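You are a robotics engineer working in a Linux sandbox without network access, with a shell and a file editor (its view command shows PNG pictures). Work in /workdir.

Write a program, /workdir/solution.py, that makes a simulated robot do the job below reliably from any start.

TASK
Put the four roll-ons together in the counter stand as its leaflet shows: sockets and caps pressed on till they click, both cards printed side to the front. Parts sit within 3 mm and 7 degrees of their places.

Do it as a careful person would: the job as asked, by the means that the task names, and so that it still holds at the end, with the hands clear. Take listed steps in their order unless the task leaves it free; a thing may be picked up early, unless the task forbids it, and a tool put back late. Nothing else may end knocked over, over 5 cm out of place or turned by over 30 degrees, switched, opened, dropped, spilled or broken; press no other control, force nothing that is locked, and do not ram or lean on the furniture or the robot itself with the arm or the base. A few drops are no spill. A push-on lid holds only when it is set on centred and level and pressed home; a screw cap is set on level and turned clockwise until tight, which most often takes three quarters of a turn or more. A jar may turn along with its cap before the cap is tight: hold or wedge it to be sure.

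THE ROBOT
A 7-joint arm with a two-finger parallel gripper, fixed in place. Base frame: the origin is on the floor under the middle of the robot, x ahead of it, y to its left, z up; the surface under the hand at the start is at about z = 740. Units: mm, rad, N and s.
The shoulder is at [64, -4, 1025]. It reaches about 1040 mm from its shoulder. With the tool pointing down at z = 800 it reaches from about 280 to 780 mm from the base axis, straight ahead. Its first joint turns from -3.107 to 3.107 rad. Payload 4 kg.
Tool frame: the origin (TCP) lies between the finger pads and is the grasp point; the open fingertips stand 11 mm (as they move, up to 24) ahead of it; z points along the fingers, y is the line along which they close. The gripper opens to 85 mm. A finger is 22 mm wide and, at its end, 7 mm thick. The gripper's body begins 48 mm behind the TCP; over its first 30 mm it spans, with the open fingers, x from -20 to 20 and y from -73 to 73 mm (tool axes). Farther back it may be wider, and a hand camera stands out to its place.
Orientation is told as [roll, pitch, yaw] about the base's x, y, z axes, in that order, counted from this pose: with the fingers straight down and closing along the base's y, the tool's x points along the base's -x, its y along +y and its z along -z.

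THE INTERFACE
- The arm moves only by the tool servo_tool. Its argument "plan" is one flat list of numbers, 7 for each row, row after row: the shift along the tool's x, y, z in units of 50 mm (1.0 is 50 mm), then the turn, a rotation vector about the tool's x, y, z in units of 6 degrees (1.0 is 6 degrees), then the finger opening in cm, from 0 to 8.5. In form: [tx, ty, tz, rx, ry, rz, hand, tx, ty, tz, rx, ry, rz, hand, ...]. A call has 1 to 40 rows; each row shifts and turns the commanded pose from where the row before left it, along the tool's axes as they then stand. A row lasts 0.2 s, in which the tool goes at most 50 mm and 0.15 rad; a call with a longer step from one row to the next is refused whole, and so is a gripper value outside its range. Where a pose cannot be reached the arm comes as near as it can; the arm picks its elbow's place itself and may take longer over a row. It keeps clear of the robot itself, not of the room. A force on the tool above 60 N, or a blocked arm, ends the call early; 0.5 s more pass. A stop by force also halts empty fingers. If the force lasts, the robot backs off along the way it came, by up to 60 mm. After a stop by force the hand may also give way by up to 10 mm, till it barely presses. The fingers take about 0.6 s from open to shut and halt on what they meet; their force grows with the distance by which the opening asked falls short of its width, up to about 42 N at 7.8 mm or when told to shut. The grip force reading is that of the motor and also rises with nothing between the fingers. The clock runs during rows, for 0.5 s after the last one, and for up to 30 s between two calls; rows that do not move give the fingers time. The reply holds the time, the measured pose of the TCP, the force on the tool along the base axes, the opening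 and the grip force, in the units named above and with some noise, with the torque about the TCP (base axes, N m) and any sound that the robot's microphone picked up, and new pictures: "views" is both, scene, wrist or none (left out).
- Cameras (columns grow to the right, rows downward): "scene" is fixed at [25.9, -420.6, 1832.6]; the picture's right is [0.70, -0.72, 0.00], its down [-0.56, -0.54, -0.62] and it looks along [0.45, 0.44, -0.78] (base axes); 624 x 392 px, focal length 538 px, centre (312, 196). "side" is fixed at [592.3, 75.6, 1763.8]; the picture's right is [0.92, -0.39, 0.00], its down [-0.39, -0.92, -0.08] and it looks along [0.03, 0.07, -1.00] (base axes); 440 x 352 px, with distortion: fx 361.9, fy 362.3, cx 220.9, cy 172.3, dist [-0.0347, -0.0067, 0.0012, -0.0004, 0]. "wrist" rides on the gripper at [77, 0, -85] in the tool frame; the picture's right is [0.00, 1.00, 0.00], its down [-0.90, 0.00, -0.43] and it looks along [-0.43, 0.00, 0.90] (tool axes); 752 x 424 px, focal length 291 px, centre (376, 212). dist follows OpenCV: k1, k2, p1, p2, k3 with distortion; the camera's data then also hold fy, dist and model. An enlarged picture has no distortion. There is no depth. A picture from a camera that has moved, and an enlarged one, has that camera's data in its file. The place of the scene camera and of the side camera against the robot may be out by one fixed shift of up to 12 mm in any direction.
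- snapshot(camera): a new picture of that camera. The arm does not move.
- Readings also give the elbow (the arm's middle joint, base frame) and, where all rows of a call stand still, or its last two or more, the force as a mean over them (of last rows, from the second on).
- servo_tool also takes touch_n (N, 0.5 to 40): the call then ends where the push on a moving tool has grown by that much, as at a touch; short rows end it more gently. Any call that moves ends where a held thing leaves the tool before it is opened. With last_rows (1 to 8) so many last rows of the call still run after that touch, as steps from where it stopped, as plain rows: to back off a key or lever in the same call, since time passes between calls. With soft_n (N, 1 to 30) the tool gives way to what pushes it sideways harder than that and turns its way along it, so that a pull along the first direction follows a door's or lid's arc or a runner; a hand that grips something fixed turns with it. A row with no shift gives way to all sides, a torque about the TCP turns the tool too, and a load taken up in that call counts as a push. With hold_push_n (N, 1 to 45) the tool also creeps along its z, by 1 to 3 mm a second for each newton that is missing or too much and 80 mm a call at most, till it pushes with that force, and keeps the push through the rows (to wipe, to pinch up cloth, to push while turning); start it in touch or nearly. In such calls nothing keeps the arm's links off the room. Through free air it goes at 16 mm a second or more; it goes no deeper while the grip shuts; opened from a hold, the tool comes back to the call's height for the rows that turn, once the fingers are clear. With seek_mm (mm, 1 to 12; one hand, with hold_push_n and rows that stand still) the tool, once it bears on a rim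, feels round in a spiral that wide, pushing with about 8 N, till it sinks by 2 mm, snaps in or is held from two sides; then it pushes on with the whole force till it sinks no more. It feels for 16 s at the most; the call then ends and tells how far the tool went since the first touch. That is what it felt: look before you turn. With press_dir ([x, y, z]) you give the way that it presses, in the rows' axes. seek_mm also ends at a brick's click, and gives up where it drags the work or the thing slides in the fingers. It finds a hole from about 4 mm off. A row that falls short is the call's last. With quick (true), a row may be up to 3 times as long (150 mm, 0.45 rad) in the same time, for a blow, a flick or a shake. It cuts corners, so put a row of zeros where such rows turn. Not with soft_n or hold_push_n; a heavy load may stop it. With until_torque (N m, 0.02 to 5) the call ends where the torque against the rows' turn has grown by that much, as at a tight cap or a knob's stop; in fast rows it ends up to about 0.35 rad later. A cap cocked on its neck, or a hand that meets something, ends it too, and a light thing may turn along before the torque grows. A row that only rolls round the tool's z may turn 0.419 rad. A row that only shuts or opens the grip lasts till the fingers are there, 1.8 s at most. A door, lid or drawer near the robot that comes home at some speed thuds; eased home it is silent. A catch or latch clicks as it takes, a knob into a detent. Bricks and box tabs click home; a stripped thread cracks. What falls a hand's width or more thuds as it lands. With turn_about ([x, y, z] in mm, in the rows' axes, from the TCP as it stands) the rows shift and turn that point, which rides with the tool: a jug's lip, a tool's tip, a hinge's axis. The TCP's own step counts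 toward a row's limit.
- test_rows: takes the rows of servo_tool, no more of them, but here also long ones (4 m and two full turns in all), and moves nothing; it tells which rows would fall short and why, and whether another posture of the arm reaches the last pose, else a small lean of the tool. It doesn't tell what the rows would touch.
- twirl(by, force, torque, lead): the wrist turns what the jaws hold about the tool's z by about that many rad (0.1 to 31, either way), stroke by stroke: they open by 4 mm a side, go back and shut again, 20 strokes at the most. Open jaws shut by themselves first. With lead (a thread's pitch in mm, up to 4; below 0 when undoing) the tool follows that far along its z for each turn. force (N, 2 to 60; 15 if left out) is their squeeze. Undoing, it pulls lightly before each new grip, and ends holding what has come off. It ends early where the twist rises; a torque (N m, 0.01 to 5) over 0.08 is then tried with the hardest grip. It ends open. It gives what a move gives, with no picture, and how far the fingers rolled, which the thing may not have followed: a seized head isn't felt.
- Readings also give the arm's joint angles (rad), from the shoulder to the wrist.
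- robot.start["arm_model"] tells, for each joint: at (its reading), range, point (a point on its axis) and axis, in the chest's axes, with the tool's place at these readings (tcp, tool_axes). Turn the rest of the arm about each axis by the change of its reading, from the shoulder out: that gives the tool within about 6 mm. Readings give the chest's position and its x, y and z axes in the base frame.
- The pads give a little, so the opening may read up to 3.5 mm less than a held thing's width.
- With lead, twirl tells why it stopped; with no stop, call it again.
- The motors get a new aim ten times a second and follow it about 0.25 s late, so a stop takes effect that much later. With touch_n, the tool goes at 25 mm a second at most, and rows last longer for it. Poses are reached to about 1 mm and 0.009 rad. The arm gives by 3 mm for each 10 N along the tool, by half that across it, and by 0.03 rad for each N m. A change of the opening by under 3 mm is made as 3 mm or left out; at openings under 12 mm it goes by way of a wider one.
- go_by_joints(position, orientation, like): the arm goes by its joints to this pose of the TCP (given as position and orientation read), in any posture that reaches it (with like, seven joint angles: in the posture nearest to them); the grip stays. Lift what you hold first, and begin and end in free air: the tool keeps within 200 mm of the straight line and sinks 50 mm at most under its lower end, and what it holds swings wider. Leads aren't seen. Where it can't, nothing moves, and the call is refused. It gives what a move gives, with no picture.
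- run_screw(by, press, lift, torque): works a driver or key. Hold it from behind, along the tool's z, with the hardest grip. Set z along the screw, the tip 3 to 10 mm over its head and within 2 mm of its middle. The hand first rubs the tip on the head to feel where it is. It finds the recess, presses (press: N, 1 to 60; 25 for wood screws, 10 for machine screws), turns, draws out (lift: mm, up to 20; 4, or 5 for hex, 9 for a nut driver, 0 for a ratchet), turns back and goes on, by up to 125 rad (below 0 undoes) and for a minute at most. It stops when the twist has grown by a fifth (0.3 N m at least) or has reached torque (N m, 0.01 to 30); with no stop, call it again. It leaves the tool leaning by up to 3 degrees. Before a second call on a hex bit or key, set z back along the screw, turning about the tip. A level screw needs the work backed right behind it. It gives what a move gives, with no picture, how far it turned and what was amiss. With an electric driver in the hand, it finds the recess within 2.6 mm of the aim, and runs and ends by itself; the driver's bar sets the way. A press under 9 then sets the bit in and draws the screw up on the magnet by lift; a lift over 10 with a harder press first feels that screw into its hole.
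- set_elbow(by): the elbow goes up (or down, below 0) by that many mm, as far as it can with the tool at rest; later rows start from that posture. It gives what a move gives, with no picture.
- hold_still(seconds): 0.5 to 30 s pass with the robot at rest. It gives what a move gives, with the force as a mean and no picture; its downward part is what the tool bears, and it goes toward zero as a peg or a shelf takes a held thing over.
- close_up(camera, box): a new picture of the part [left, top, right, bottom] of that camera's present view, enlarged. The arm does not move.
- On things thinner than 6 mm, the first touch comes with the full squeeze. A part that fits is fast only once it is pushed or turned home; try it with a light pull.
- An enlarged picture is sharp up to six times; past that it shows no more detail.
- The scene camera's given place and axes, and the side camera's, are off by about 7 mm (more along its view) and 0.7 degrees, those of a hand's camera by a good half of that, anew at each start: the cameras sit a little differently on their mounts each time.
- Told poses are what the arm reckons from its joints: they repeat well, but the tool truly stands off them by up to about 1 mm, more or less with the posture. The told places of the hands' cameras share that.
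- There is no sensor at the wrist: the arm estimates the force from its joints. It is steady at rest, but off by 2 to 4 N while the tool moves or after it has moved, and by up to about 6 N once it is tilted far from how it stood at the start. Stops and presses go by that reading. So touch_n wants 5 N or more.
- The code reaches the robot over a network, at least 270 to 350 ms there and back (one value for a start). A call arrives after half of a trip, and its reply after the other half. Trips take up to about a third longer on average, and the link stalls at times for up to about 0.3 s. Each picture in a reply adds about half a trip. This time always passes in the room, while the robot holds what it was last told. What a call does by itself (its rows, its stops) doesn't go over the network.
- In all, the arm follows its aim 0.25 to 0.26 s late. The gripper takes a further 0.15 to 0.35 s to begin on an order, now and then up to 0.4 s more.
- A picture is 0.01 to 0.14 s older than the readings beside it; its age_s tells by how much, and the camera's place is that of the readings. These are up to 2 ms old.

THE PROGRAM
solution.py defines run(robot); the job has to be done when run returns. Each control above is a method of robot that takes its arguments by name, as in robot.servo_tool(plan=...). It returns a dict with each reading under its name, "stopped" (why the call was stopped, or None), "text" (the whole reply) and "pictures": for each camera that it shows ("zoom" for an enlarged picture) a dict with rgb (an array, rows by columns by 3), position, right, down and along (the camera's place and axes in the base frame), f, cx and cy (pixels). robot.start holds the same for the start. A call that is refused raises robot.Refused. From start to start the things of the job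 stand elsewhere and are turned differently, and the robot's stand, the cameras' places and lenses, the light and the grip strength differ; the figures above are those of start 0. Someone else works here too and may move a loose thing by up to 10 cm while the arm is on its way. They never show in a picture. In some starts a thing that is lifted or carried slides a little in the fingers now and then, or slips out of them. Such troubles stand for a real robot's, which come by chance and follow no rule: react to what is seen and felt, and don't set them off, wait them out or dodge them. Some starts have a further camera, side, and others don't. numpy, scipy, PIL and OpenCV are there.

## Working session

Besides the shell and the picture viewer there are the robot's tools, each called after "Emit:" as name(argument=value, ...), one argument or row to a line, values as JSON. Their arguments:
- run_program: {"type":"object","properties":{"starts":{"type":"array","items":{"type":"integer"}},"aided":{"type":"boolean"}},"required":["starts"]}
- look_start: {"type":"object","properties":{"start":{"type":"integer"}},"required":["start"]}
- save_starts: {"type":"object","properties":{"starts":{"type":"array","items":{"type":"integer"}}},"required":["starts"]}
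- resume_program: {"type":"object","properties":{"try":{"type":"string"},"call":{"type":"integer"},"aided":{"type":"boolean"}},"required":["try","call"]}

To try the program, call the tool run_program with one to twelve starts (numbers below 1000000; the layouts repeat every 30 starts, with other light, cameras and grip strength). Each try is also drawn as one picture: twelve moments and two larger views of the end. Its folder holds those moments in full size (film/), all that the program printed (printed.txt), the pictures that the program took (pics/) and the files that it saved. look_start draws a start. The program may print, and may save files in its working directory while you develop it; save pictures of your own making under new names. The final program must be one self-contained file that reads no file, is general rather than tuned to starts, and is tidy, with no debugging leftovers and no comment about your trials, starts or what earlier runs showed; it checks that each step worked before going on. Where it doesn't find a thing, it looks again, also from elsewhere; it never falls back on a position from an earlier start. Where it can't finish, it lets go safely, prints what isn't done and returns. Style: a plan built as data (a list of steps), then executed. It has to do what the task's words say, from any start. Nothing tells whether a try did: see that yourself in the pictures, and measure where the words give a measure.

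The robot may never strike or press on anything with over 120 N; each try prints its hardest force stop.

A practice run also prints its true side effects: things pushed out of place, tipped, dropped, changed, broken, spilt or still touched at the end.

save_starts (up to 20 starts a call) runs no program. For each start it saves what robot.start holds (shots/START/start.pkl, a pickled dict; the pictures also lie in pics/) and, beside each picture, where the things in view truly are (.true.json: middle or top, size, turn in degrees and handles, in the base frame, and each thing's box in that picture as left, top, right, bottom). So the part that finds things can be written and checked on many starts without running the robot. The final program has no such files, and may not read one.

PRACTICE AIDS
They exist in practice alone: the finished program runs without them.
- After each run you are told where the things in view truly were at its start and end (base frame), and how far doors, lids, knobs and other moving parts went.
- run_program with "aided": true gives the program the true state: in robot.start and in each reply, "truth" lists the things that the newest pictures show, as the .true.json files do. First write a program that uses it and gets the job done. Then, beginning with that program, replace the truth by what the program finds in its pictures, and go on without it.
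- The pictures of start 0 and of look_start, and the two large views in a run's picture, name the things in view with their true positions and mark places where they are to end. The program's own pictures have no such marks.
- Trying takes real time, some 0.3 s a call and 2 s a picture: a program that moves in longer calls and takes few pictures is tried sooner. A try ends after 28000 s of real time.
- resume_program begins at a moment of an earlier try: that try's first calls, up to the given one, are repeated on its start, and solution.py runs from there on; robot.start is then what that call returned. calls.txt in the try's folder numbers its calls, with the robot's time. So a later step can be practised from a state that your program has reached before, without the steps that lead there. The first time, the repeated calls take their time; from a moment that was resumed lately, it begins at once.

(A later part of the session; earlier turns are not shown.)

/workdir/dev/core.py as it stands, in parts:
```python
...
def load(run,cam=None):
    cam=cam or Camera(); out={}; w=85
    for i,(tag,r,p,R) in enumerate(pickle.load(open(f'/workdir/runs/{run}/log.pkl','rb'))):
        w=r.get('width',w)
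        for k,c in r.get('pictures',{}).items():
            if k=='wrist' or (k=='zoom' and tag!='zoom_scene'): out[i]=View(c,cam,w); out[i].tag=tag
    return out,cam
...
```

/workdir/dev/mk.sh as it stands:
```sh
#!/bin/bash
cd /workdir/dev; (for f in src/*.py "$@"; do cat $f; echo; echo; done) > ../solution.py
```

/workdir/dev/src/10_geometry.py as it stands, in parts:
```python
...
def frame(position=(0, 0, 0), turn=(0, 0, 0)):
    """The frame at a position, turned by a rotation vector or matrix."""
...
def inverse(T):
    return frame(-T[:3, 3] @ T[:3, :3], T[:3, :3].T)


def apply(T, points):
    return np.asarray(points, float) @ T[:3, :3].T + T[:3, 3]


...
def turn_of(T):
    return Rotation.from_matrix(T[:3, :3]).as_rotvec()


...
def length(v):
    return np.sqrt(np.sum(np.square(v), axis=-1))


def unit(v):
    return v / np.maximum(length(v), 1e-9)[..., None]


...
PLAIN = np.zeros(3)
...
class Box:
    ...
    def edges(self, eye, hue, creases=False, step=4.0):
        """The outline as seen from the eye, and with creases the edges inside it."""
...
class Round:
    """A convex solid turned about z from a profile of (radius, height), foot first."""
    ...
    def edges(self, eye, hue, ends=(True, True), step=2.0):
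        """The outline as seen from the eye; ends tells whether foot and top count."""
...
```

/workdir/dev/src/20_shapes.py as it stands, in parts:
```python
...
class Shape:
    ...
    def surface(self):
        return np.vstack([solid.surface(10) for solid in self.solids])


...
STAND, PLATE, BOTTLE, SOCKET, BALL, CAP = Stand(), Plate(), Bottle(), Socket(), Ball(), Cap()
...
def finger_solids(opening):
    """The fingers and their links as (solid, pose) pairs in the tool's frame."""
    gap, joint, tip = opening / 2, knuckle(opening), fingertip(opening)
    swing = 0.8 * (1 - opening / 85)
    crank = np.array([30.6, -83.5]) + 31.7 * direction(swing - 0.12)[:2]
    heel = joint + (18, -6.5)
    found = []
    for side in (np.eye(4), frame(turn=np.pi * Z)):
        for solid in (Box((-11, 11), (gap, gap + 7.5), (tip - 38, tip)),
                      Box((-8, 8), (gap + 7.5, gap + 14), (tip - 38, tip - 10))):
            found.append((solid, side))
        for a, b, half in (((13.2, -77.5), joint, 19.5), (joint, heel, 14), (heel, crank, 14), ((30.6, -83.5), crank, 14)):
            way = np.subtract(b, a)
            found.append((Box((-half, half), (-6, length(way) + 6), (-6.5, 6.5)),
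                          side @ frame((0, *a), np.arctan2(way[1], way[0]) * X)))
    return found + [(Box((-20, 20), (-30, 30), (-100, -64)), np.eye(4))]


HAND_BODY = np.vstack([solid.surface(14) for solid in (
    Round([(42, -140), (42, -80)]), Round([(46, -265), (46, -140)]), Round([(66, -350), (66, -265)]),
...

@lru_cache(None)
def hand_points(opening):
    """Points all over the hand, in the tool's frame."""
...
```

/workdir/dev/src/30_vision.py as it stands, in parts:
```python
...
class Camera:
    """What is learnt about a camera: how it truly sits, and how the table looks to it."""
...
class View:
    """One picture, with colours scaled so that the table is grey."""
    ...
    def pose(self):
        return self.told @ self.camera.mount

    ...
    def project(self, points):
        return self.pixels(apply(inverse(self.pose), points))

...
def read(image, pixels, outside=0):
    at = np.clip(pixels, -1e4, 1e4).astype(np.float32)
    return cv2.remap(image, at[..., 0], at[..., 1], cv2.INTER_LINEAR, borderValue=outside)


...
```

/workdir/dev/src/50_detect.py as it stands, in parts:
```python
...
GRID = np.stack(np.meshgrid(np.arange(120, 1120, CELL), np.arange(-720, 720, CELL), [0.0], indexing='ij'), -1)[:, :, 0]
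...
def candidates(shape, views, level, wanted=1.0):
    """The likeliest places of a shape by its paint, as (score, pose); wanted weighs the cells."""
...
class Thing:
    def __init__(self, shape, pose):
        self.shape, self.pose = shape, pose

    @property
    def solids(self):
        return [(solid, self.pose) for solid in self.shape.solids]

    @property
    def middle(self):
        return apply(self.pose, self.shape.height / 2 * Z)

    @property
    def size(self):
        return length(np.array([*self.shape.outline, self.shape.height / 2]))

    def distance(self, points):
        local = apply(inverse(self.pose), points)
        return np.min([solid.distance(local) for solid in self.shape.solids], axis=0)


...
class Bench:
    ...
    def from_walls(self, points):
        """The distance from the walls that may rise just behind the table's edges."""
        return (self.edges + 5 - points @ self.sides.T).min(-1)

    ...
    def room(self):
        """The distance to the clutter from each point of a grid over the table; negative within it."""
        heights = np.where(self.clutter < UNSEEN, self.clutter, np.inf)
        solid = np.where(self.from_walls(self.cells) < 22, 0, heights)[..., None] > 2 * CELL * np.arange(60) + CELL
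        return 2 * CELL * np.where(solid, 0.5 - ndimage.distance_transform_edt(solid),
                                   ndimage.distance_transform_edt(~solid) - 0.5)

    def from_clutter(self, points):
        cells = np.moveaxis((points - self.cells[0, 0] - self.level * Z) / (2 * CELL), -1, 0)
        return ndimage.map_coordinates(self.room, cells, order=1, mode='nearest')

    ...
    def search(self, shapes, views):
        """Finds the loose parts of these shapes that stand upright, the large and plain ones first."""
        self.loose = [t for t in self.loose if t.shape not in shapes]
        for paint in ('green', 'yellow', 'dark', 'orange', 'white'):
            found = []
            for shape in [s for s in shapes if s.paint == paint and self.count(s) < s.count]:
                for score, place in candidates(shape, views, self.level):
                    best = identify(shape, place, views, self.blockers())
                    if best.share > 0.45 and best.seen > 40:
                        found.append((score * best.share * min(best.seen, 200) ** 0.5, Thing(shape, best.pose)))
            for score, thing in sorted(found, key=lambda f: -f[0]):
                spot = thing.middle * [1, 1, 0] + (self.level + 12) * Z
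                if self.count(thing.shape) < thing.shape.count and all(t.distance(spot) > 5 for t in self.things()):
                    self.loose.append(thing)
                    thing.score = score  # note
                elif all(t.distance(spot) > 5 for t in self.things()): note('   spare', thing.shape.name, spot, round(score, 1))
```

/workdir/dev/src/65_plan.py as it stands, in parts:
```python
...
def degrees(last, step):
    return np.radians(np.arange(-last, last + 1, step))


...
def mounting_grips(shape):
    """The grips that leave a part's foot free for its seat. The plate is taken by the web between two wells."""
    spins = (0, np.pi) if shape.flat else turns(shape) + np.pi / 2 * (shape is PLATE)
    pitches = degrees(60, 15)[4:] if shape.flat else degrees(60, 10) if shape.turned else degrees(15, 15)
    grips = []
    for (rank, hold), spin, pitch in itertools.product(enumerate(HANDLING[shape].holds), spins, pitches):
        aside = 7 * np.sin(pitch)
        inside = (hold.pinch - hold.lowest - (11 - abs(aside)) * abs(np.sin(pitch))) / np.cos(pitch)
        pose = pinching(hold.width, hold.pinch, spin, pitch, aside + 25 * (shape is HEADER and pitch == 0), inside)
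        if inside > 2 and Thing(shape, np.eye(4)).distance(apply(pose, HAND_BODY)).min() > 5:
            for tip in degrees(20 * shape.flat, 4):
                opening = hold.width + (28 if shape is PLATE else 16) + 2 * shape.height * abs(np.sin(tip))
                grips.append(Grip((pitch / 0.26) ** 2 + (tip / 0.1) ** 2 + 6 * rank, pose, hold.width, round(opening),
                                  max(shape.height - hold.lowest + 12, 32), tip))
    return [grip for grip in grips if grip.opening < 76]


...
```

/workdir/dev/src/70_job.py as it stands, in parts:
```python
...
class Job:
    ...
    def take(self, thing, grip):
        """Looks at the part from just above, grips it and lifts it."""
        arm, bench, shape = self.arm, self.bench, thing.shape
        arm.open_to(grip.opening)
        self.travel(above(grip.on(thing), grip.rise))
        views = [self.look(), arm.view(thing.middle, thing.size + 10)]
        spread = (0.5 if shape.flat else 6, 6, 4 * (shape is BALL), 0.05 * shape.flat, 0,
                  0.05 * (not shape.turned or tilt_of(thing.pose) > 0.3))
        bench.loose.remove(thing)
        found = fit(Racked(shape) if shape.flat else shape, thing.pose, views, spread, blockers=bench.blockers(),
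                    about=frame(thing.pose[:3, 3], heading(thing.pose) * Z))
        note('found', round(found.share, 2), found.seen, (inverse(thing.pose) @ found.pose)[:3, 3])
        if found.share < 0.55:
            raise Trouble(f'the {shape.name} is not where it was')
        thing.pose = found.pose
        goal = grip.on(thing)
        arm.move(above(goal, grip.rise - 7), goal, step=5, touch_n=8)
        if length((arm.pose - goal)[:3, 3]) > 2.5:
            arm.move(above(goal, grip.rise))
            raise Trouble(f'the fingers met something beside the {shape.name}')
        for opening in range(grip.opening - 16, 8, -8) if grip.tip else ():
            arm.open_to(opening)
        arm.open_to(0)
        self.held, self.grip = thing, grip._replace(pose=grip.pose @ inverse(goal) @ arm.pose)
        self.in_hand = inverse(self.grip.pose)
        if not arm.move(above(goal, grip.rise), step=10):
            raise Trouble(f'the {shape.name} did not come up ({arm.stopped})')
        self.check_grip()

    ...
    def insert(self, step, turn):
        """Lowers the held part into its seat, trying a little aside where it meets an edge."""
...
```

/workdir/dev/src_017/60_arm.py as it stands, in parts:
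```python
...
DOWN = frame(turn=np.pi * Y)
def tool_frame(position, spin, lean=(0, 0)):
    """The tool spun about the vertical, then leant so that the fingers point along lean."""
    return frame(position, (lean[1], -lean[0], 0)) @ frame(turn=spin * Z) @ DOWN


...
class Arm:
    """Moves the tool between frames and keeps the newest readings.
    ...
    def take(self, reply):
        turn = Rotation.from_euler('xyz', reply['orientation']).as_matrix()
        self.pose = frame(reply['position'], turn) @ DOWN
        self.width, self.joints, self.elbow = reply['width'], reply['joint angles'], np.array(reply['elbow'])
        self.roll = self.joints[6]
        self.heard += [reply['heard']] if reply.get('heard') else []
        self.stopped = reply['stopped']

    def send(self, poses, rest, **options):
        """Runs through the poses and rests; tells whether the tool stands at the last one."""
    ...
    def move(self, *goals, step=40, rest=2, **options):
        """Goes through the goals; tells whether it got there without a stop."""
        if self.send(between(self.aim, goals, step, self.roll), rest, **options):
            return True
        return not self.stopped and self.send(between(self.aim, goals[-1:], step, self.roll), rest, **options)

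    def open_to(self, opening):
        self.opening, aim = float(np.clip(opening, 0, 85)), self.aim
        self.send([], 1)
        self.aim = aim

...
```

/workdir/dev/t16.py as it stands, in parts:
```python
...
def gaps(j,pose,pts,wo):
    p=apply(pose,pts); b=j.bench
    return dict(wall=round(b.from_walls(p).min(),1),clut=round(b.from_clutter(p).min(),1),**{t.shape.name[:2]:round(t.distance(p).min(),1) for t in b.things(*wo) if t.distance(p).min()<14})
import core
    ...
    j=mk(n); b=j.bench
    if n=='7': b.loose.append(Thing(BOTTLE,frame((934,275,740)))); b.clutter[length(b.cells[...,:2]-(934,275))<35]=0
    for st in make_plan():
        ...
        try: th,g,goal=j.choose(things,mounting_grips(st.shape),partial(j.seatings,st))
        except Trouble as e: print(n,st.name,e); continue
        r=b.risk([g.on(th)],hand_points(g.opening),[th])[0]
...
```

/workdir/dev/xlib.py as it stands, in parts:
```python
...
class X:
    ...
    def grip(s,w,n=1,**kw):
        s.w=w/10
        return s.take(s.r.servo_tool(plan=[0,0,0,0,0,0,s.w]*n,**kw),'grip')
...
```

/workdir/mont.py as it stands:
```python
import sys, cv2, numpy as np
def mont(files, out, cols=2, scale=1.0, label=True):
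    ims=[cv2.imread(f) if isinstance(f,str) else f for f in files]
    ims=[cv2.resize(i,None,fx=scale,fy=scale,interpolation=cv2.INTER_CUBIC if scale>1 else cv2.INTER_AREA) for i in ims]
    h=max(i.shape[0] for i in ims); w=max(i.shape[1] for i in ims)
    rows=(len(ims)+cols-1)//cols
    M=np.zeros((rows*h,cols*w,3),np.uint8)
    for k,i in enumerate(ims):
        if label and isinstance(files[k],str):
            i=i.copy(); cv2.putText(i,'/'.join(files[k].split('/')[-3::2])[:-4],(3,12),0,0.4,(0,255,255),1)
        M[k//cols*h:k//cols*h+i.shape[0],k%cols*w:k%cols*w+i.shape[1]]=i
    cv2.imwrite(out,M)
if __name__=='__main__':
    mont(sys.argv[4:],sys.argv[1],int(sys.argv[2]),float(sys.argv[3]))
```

```bash
cd /workdir; ls runs/017_start12 runs/017_start12/film; python3 - <<'E'
import cv2,glob,sys
sys.path.insert(0,'/workdir')
from mont import mont
fs=sorted(glob.glob('/workdir/runs/017_start12/film/*'))
print(cv2.imread(fs[0]).shape)
mont(fs[1:12:2],'/workdir/v/a.png',3,0.8)
E
```

```text
runs/017_start12:
calls.pkl
calls.txt
film
film.png
notes.txt
pics
printed.txt
solution.py

runs/017_start12/film:
00_0s.png
01_36s.png
02_75s.png
03_124s.png
04_160s.png
05_235s.png
06_297s.png
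07_412s.png
08_516s.png
09_708s.png
10_831s.png
11_964s.png
(400, 640, 3)
```

View /workdir/v/a.png

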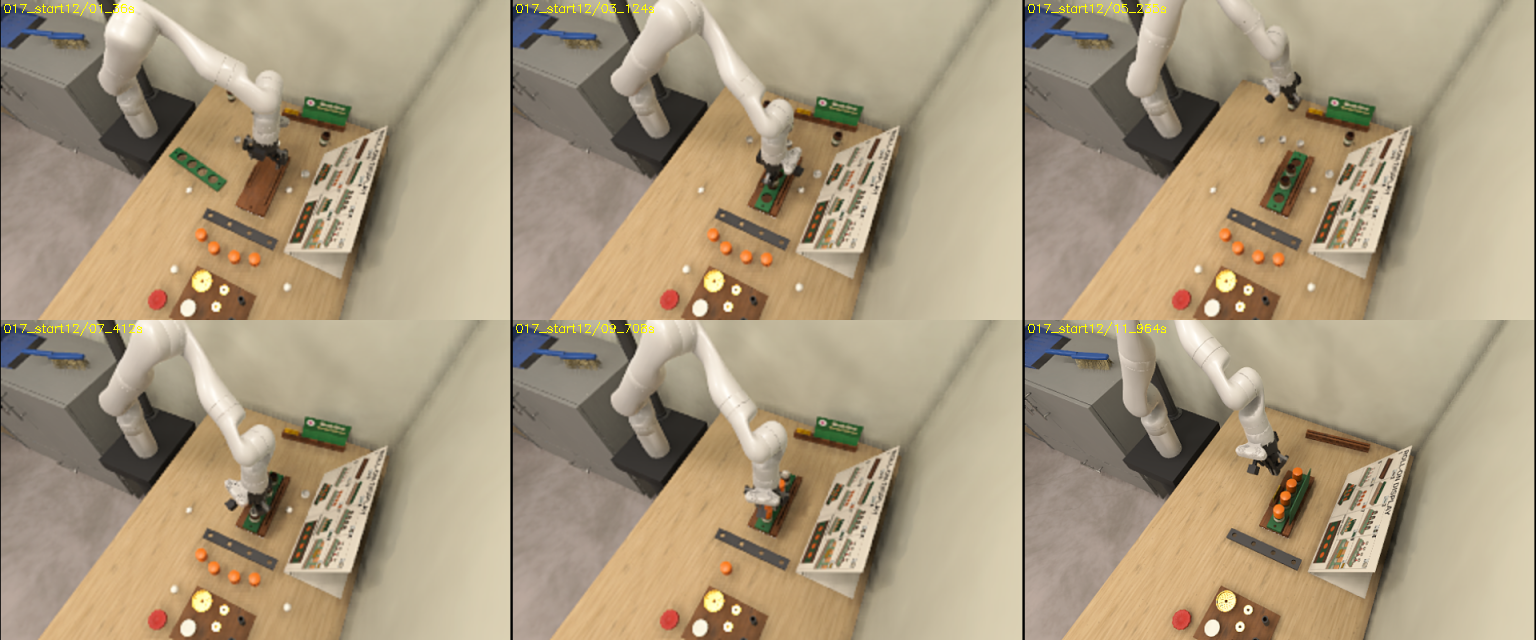

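```bash
cd /workdir; python3 - <<'E'
import json,glob
for f in sorted(glob.glob('/workdir/runs/00[3-9]_start0/pics/*zoom*.json')):
    c=json.load(open(f))
    if c['position'][2]>1500: print(f,c['position'],c['f'])
E
```

```text
/workdir/runs/003_start0/pics/001_zoom.json [25.9, -420.6, 1832.6] 1055.5
/workdir/runs/003_start0/pics/002_zoom.json [25.9, -420.6, 1832.6] 3231.0
/workdir/runs/003_start0/pics/003_zoom.json [25.9, -420.6, 1832.6] 3231.0
/workdir/runs/003_start0/pics/004_zoom.json [25.9, -420.6, 1832.6] 3231.0
/workdir/runs/003_start0/pics/005_zoom.json [25.9, -420.6, 1832.6] 3231.0
/workdir/runs/003_start0/pics/006_zoom.json [25.9, -420.6, 1832.6] 2638.7
/workdir/runs/003_start0/pics/007_zoom.json [25.9, -420.6, 1832.6] 1407.3
/workdir/runs/003_start0/pics/008_zoom.json [25.9, -420.6, 1832.6] 1623.8
/workdir/runs/003_start0/pics/009_zoom.json [592.3, 75.6, 1763.8] 625.2
/workdir/runs/003_start0/pics/010_zoom.json [592.3, 75.6, 1763.8] 938.3
/workdir/runs/004_start0/pics/011_zoom.json [25.9, -420.6, 1832.6] 1750.1
/workdir/runs/004_start0/pics/015_zoom.json [25.9, -420.6, 1832.6] 1750.1
/workdir/runs/005_start0/pics/029_zoom.json [25.9, -420.6, 1832.6] 1931.2
/workdir/runs/005_start0/pics/034_zoom.json [25.9, -420.6, 1832.6] 1931.2
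```

```bash
cd /workdir; python3 mont.py v/a.png 2 1.2 runs/003_start0/pics/008_zoom.png runs/003_start0/pics/010_zoom.png runs/004_start0/pics/011_zoom.png runs/004_start0/pics/015_zoom.png runs/005_start0/pics/029_zoom.png runs/005_start0/pics/034_zoom.png
```

```text
(no output)
```

View /workdir/v/a.png

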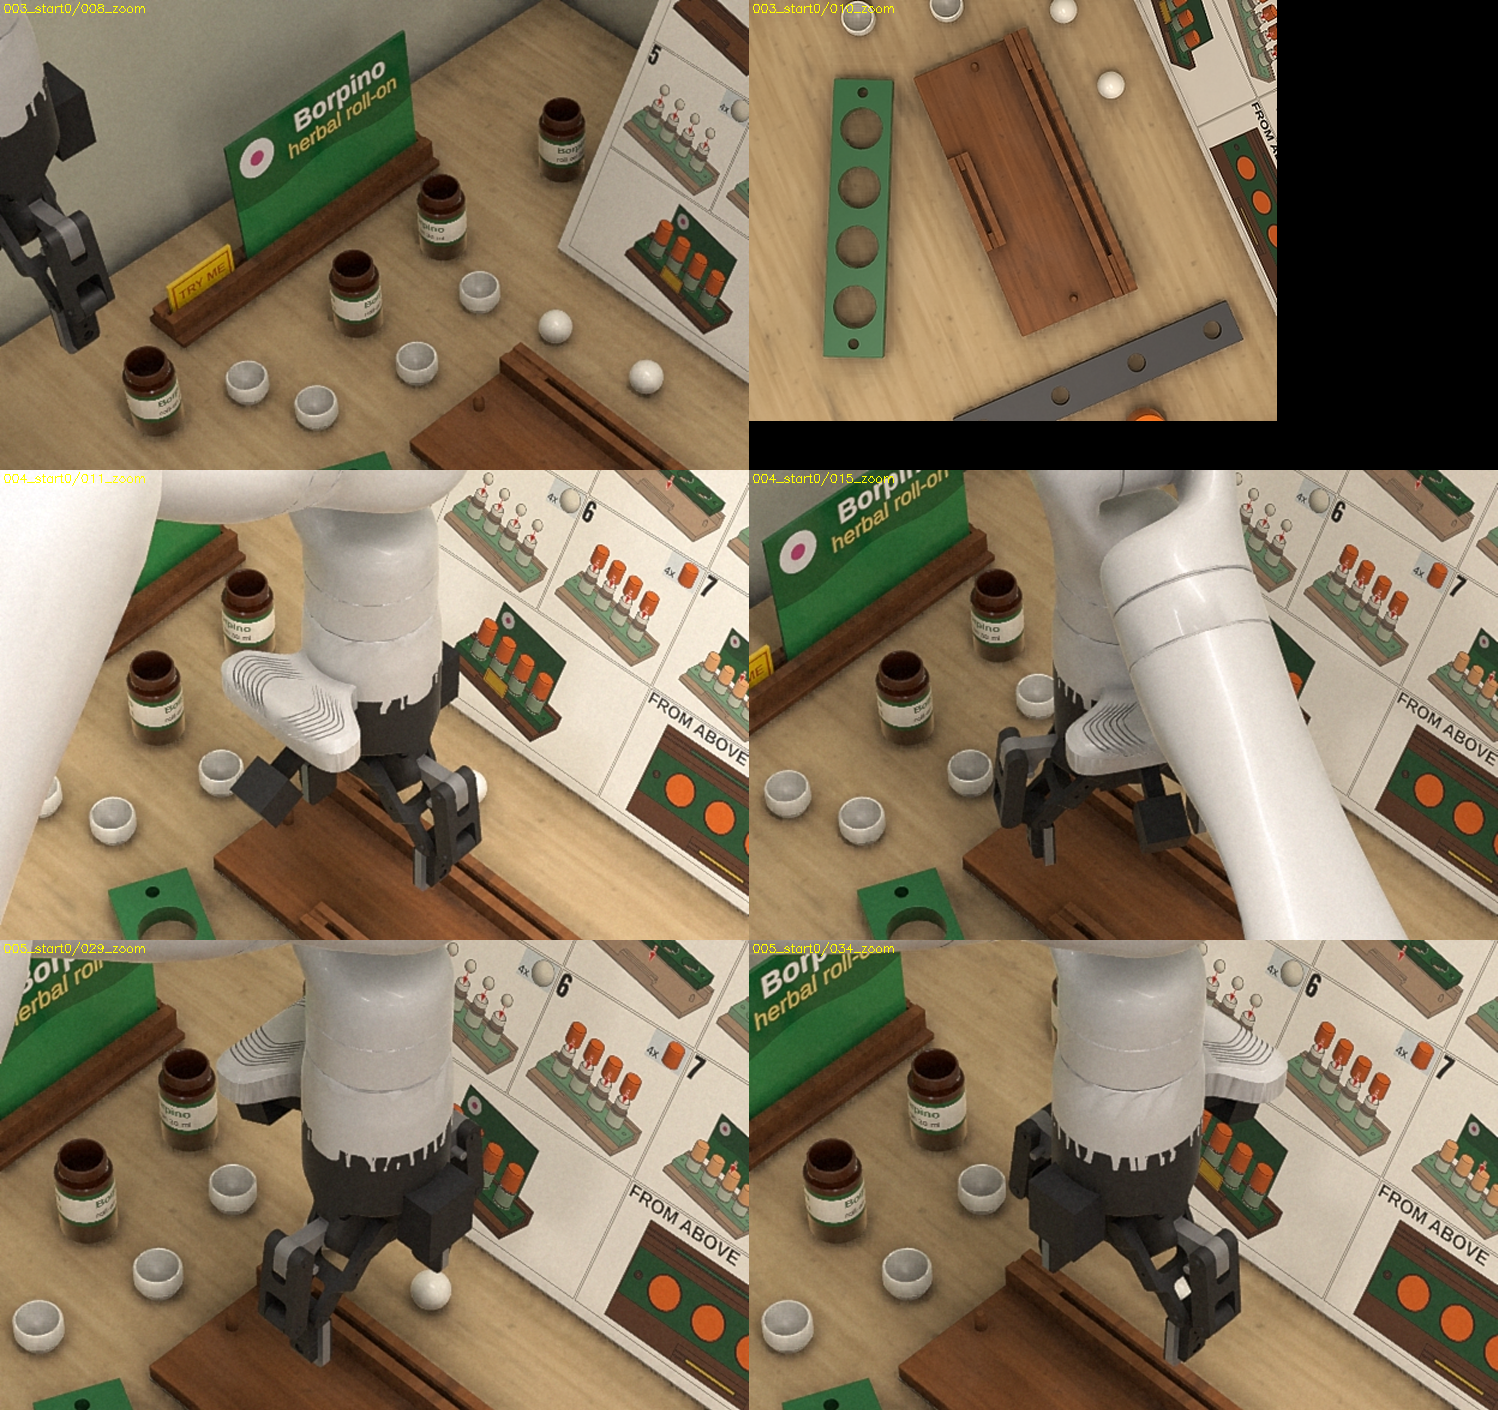

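```bash
cd /workdir/dev; cat > t18.py <<'E'
from core import *
ims=[]
for run,idx in (('005_start0',(0,1)),('004_start0',(0,)),('003_start0',(7,))):
    L=pickle.load(open(f'/workdir/runs/{run}/log.pkl','rb')); Z_=[]; last=None
    for tag,r,p,R in L:
        if 'position' in r: last=r
        c=r.get('pictures',{}).get('zoom')
        if c is not None and c['position'][2]>1500: Z_.append((c,last))
    for i in idx:
        c,r=Z_[i]; v=View(c,Camera()); T=frame(r['position'],Rotation.from_euler('xyz',r['orientation']).as_matrix())@DOWN
        s=2; im=cv2.resize(np.ascontiguousarray(v.rgb[...,::-1]),None,fx=s,fy=s,interpolation=cv2.INTER_CUBIC); im=(255*(im/255.)**0.6).astype(np.uint8)
        eye=v.pose[:3,3]
        for sol,P in [(x,T) for x in (Round([(42, -140), (42, -80)]),Box((55, 107), (-22, 22), (-116, -73)), Box((-65, -35), (-22, 22), (-130, -85)))]+[(a,T@b) for a,b in finger_solids(85) if a.high[0]==11]:
            e=sol.edges(apply(inverse(P),eye),PLAIN,step=1.5) if isinstance(sol,Round) else sol.edges(apply(inverse(P),eye),PLAIN,True,1.5)
            for q in v.project(apply(P,e[:,:3])): cv2.circle(im,tuple(((q+.5)*s).astype(int)),1,(255,0,255),-1)
        cx,cy=(v.project(apply(T,-70*Z))*s).astype(int); cx=np.clip(cx,350,im.shape[1]-350); cy=np.clip(cy,300,im.shape[0]-300)
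        ims.append(im[cy-300:cy+300,cx-350:cx+350])
mont(ims,'/workdir/v/a.png',2,1)
E
python3 t18.py
```

```text
Traceback (most recent call last):
  File "/workdir/dev/t18.py", line 4, in <module>
    L=pickle.load(open(f'/workdir/runs/{run}/log.pkl','rb')); Z_=[]; last=None
                  ~~~~^^^^^^^^^^^^^^^^^^^^^^^^^^^^^^^^^^^^^
FileNotFoundError: [Errno 2] No such file or directory: '/workdir/runs/003_start0/log.pkl'
```

View /workdir/v/a.png

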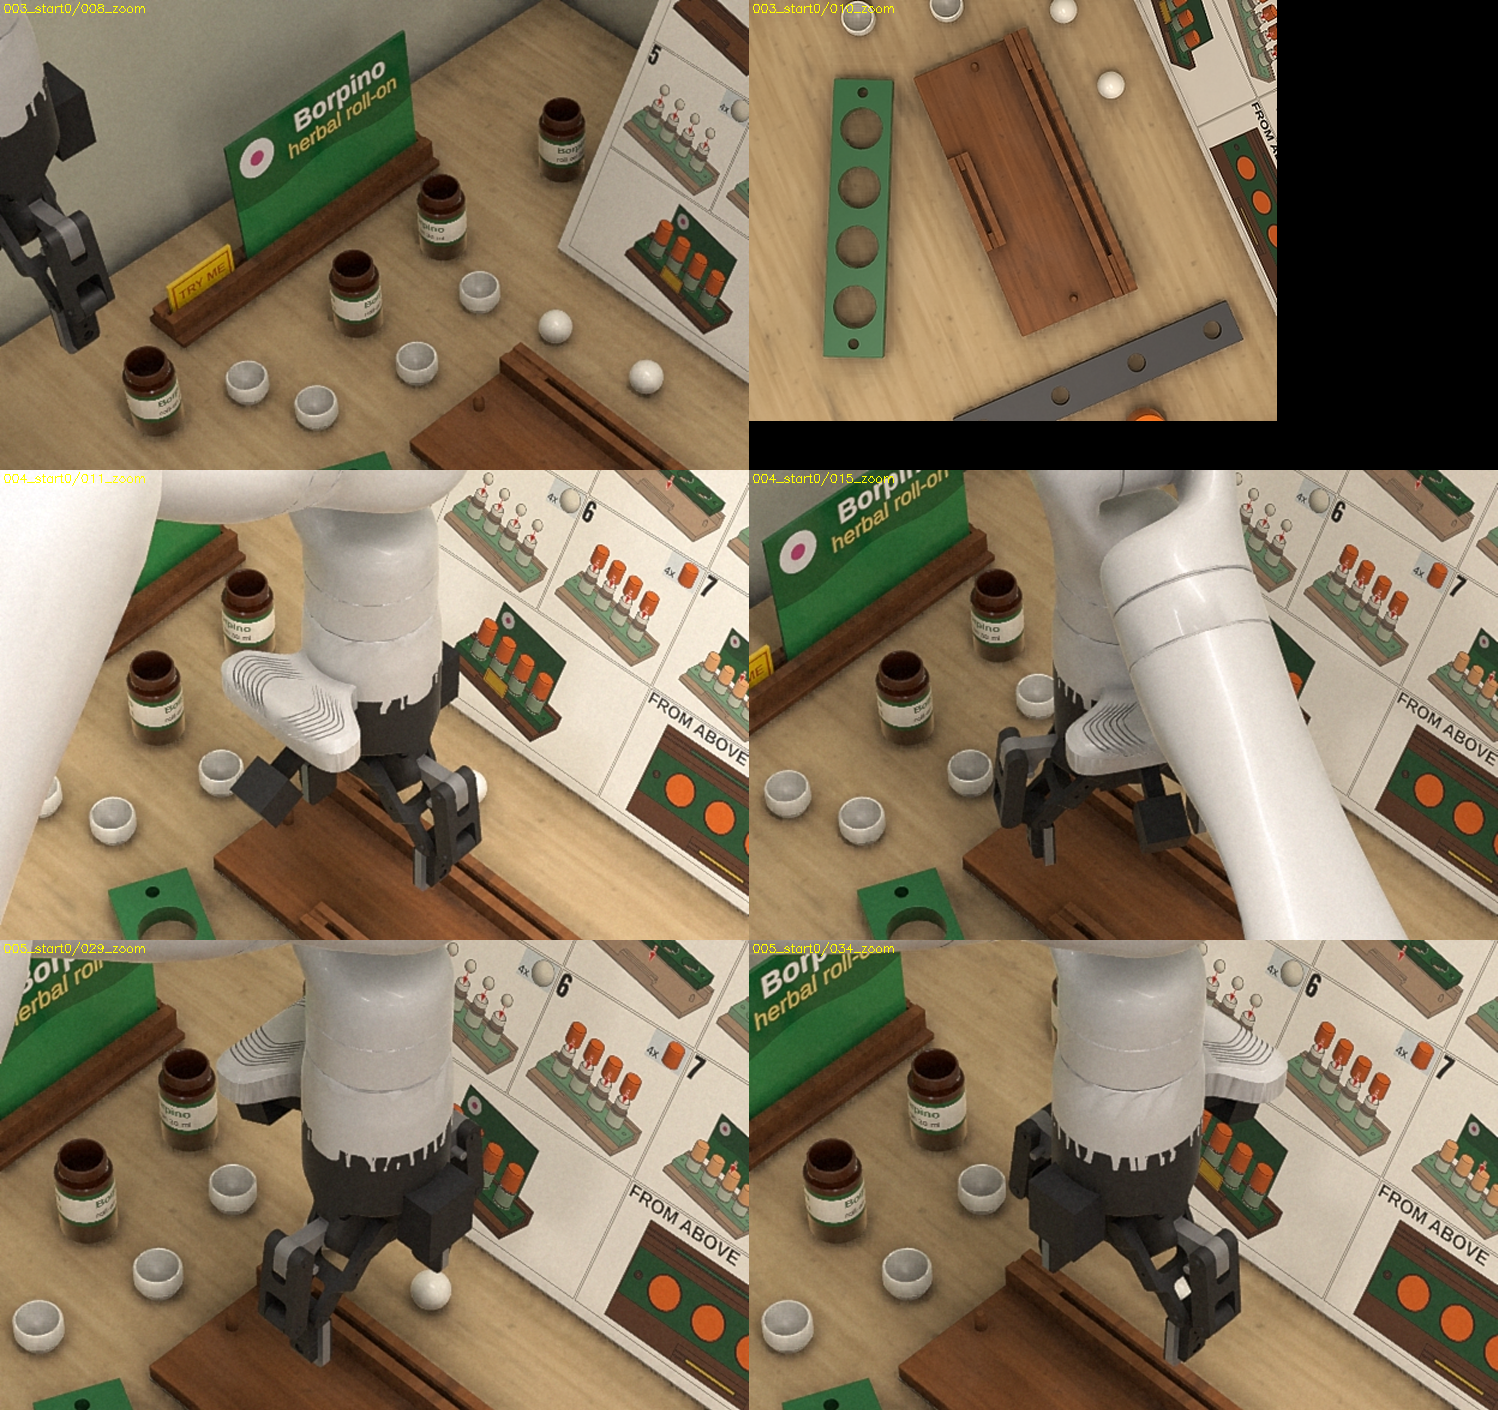

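```bash
cd /workdir/dev; cat > e8.py <<'E'
def note(*a): pass
def run(robot):
    import pickle
    arm=Arm(robot); c=robot.start['pictures']['scene']; eye,al,ri=(np.array(c[k]) for k in('position','along','right'))
    P=eye+1000*al+60*ri; out=[]
    arm.move(tool_frame(P+40*Z,-np.pi,(0.3,-0.3)))
    arm.open_to(46)
    for y in (al,np.cross(ri,al)):
        best=None
        for s in (1,-1):
            T=frame(P,np.array([np.cross(s*unit(y),unit(ri)),s*unit(y),unit(ri)]).T); T=frame(P,Rotation.from_matrix(T[:3,:3]).as_matrix())
            d=length(turn_of(inverse(arm.aim)@T))
            if best is None or d<best[0]: best=(d,T)
        T=best[1]; a=arm.aim; rv=turn_of(inverse(a)@T); n=30
        arm.send([frame(a[:3,3]+(T-a)[:3,3]*k/n,(a@frame(turn=rv*k/n))[:3,:3]) for k in range(1,n+1)],3)
        v=View(c,Camera()); m=v.project(apply(arm.pose,-90*Z))
        z=robot.close_up(camera='scene',box=[int(m[0]-80),int(m[1]-68),int(m[0]+80),int(m[1]+68)])['pictures']['zoom']
        out.append((z,arm.pose,arm.width)); print(arm.pose[:3].round(2),arm.stopped)
    pickle.dump(out,open('hand.pk','wb'))
E
./mk.sh e8.py
```

```text
(no output)
```

Emit:
run_program(
  starts=[0],
)

```text
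start 0: the program ran to its end; ended at 28 s after 6 calls; force stops 0; side effects: none; picture: runs/018_start0/film.png
truly, at the start (base frame, mm): wooden counter stand middle [615.0, 120.0, 756.0], turned -90.0 degrees; green well plate middle [464.0, 150.0, 748.0], turned 65.0 degrees; green header card middle [678.0, 467.0, 810.0], turned 2.0 degrees; yellow ticket middle [544.0, 460.0, 768.0], turned 2.0 degrees; brown roll-on bottle middle [617.0, 369.0, 772.0], turned 122.0 degrees; white roller ball middle [510.0, -184.0, 752.0], turned 31.0 degrees; brown roll-on bottle middle [452.0, 400.0, 772.0], turned 119.0 degrees; white roller ball middle [771.0, -160.0, 752.0], turned -103.0 degrees; brown roll-on bottle middle [717.0, 382.0, 772.0], turned 1.0 degrees; white roller ball middle [712.0, 253.0, 752.0], turned -112.0 degrees; brown roll-on bottle middle [844.0, 378.0, 772.0], turned 86.0 degrees; white roller ball middle [724.0, 171.0, 752.0], turned -45.0 degrees; white ball socket middle [514.0, 373.0, 750.0], turned -82.0 degrees; orange cap middle [447.0, -140.0, 760.0], turned -120.0 degrees; white ball socket middle [534.0, 319.0, 750.0], turned 29.0 degrees; orange cap middle [569.0, -140.0, 760.0], turned -81.0 degrees
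truly, at the end (base frame, mm): wooden counter stand middle [615.0, 120.0, 756.0], turned -90.0 degrees; green well plate middle [464.0, 150.0, 748.0], turned 65.0 degrees; green header card middle [678.0, 467.0, 810.0], turned 2.0 degrees; yellow ticket middle [544.0, 460.0, 768.0], turned 2.0 degrees; brown roll-on bottle middle [617.0, 369.0, 772.0], turned 122.0 degrees; white roller ball middle [510.0, -184.0, 752.0], turned 31.0 degrees; brown roll-on bottle middle [452.0, 400.0, 772.0], turned 119.0 degrees; white roller ball middle [771.0, -160.0, 752.0], turned -103.0 degrees; brown roll-on bottle middle [717.0, 382.0, 772.0], turned 1.0 degrees; white roller ball middle [712.0, 253.0, 752.0], turned -112.0 degrees; brown roll-on bottle middle [844.0, 378.0, 772.0], turned 86.0 degrees; white roller ball middle [724.0, 171.0, 752.0], turned -45.0 degrees; white ball socket middle [514.0, 373.0, 750.0], turned -82.0 degrees; orange cap middle [447.0, -140.0, 760.0], turned -120.0 degrees; white ball socket middle [534.0, 319.0, 750.0], turned 29.0 degrees; orange cap middle [569.0, -140.0, 760.0], turned -81.0 degrees
[[ 5.6000e-01 -4.5000e-01  7.0000e-01  5.1570e+02]
 [ 5.4000e-01 -4.4000e-01 -7.2000e-01 -2.7700e+01]
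 [ 6.3000e-01  7.8000e-01  0.0000e+00  1.0522e+03]] None
[[-4.5000e-01 -5.6000e-01  7.0000e-01  5.1550e+02]
 [-4.3000e-01 -5.5000e-01 -7.2000e-01 -2.7700e+01]
 [ 7.8000e-01 -6.2000e-01  0.0000e+00  1.0522e+03]] None
```

```bash
cd /workdir/dev; ls ../runs/018_start0; cat > t18.py <<'E'
from core import *
ims=[]
for c,T,w in pickle.load(open('/workdir/runs/018_start0/hand.pk','rb')):
    v=View(c,Camera()); s=1.6; im=cv2.resize(np.ascontiguousarray(v.rgb[...,::-1]),None,fx=s,fy=s,interpolation=cv2.INTER_CUBIC); im=(255*(im/255.)**0.6).astype(np.uint8)
    eye=v.pose[:3,3]
    for sol,P in [(x,T) for x in (Round([(42, -140), (42, -80)]),Box((55, 107), (-22, 22), (-116, -73)), Box((-65, -35), (-22, 22), (-130, -85)),Box((40, 85), (-45, 45), (-185, -140)))]+[(a,T@b) for a,b in finger_solids(w)]:
        e=sol.edges(apply(inverse(P),eye),PLAIN,step=1.5)
        for q in v.project(apply(P,e[:,:3])): cv2.circle(im,tuple(((q+.5)*s).astype(int)),1,(255,0,255),-1)
    ims.append(im); print(w,im.shape,v.f/1000*s,'px/mm')
mont(ims,'/workdir/v/a.png',2,1)
E
python3 t18.py
```

```text
calls.txt
film
film.png
hand.pk
pics
printed.txt
solution.py
46.0 (627, 998, 3) 2.4835200000000004 px/mm
46.0 (627, 998, 3) 2.4835200000000004 px/mm
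```

View /workdir/v/a.png

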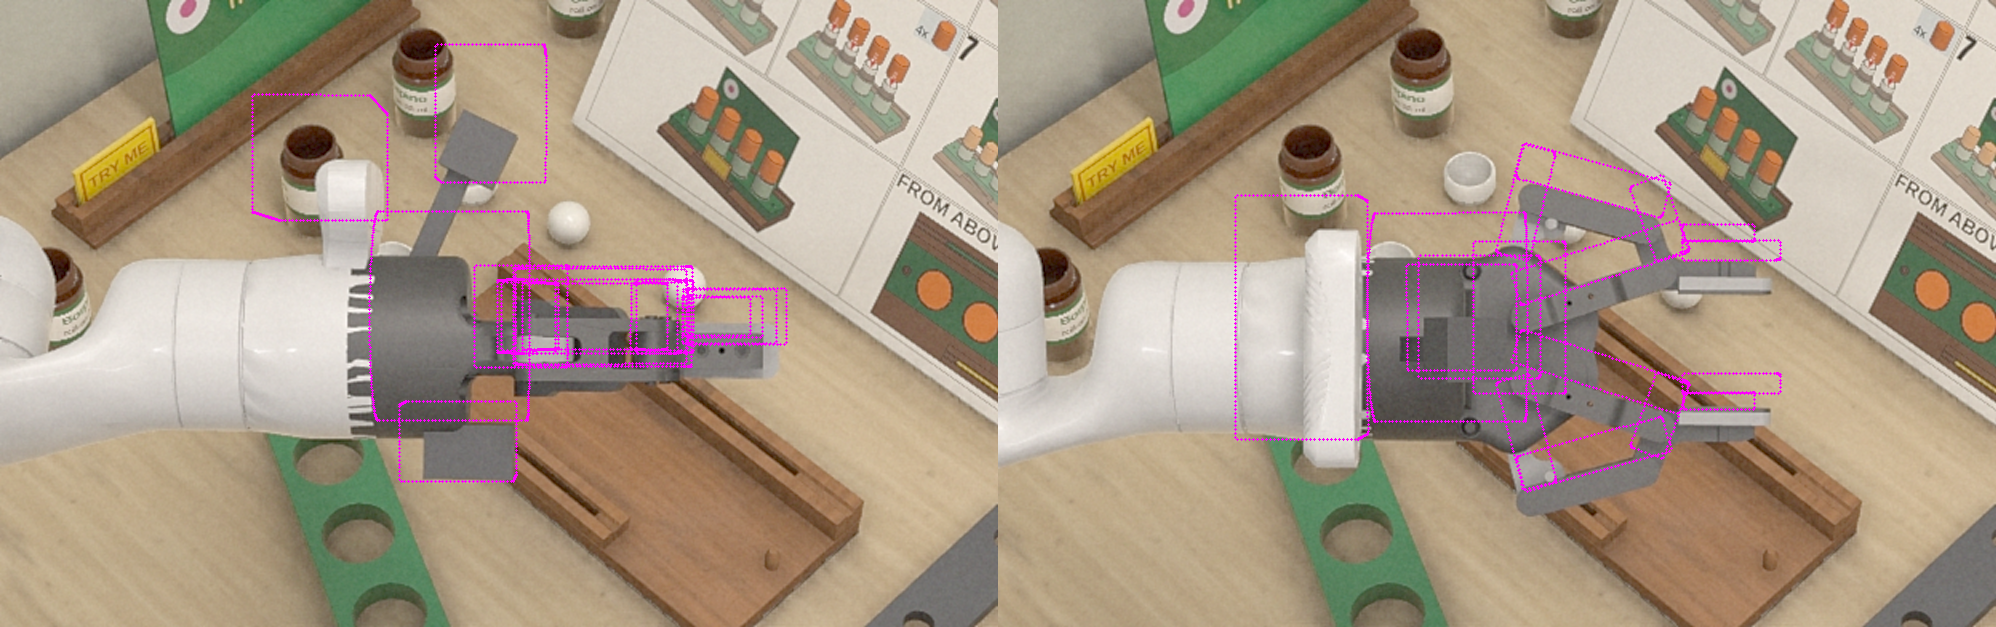

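```bash
cd /workdir/dev; python3 - <<'E'
p='/workdir/dev/src/20_shapes.py'; s=open(p).read()
a=s.index("HAND_BODY = "); b=s.index("@lru_cache(None)\ndef hand_points")
s=s[:a]+'''# The gripper's body, the wrist, the camera with its stalk, and the housings on both sides.
HAND_BODY = np.vstack([solid.surface(13) for solid in (
    Round([(39, -255), (39, -102)]), Round([(66, -350), (66, -255)]), Box((62, 101), (-18, 18), (-119, -80)),
    Box((36, 62), (-8, 8), (-128, -100)), Box((34, 79), (-47, 47), (-167, -136)), Box((-55, -30), (-19, 19), (-124, -82)))])


'''+s[b:]
s=s.replace("Box((-20, 20), (-30, 30), (-100, -64))","Box((-15, 15), (-26, 26), (-102, -52))").replace("(-6, length(way) + 6)","(-4, length(way) + 4)").replace("joint, 19.5)","joint, 19)")
open(p,'w').write(s)
p='/workdir/dev/src/50_detect.py'; s=open(p).read()
s=s.replace("self.edges + 5 -","self.edges + 8 -").replace("self.from_walls(self.cells) < 22","self.from_walls(self.cells) < 25")
s=s.replace("in candidates(shape, views, self.level):\n                    best","in candidates(shape, views, self.level, self.top):\n                    best")
s=s.replace('''    @property
    def middle(self):
        return np.array([480''','''    @property
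    def top(self):
        """Which cells of the fine grid are on the table."""
        return (self.from_walls(GRID) > 10) & (GRID[..., 0] > self.cells[self.clutter == 0, 0].min() + 20)

    @property
    def middle(self):
        return np.array([480''')
open(p,'w').write(s)
p='/workdir/dev/src/65_plan.py'; s=open(p).read()
s=s.replace("degrees(60, 10) if shape.turned","degrees(60, 5) if shape.turned").replace("degrees(20 * shape.flat, 4)","degrees(21 * shape.flat, 3)")
s=s.replace("(28 if shape is PLATE else 16) +","(28 if shape is PLATE else 11 if tip else 16) +").replace("grip.opening < 76","grip.opening < 80")
open(p,'w').write(s)
p='/workdir/dev/src/70_job.py'; s=open(p).read()
s=s.replace("range(grip.opening - 16, 8, -8)","range(grip.opening - 12, 8, -8)")
open(p,'w').write(s)
p='/workdir/dev/t16.py'; s=open(p).read()
s=s.replace("print(n,st.name,e); continue","print(n,st.name,e); break").replace("round(b.from_walls(p).min(),1)","round(float(b.from_walls(p).min()),1)").replace("round(b.from_clutter(p).min(),1)","round(float(b.from_clutter(p).min()),1)").replace("round(t.distance(p).min(),1)","round(float(t.distance(p).min()),1)")
s=s.replace("    if n=='7'","    if 0 and n=='7'")
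open(p,'w').write(s)
E
python3 t16.py 1 4 6 7 9 10 12 2
```

```text
7 bottle 4 0.6 [934.9 274.2] cost 17.3 16.3 30 0 [-195.    48.3  -12.9] {'wall': 47.9, 'clut': -10.2}
9 bottle 4 0.8 [657.  468.9] cost 7.8 9.6 30 0 [-270.    0.   20.] {'wall': 7.9, 'clut': -2.1, 'he': 13.8}
```

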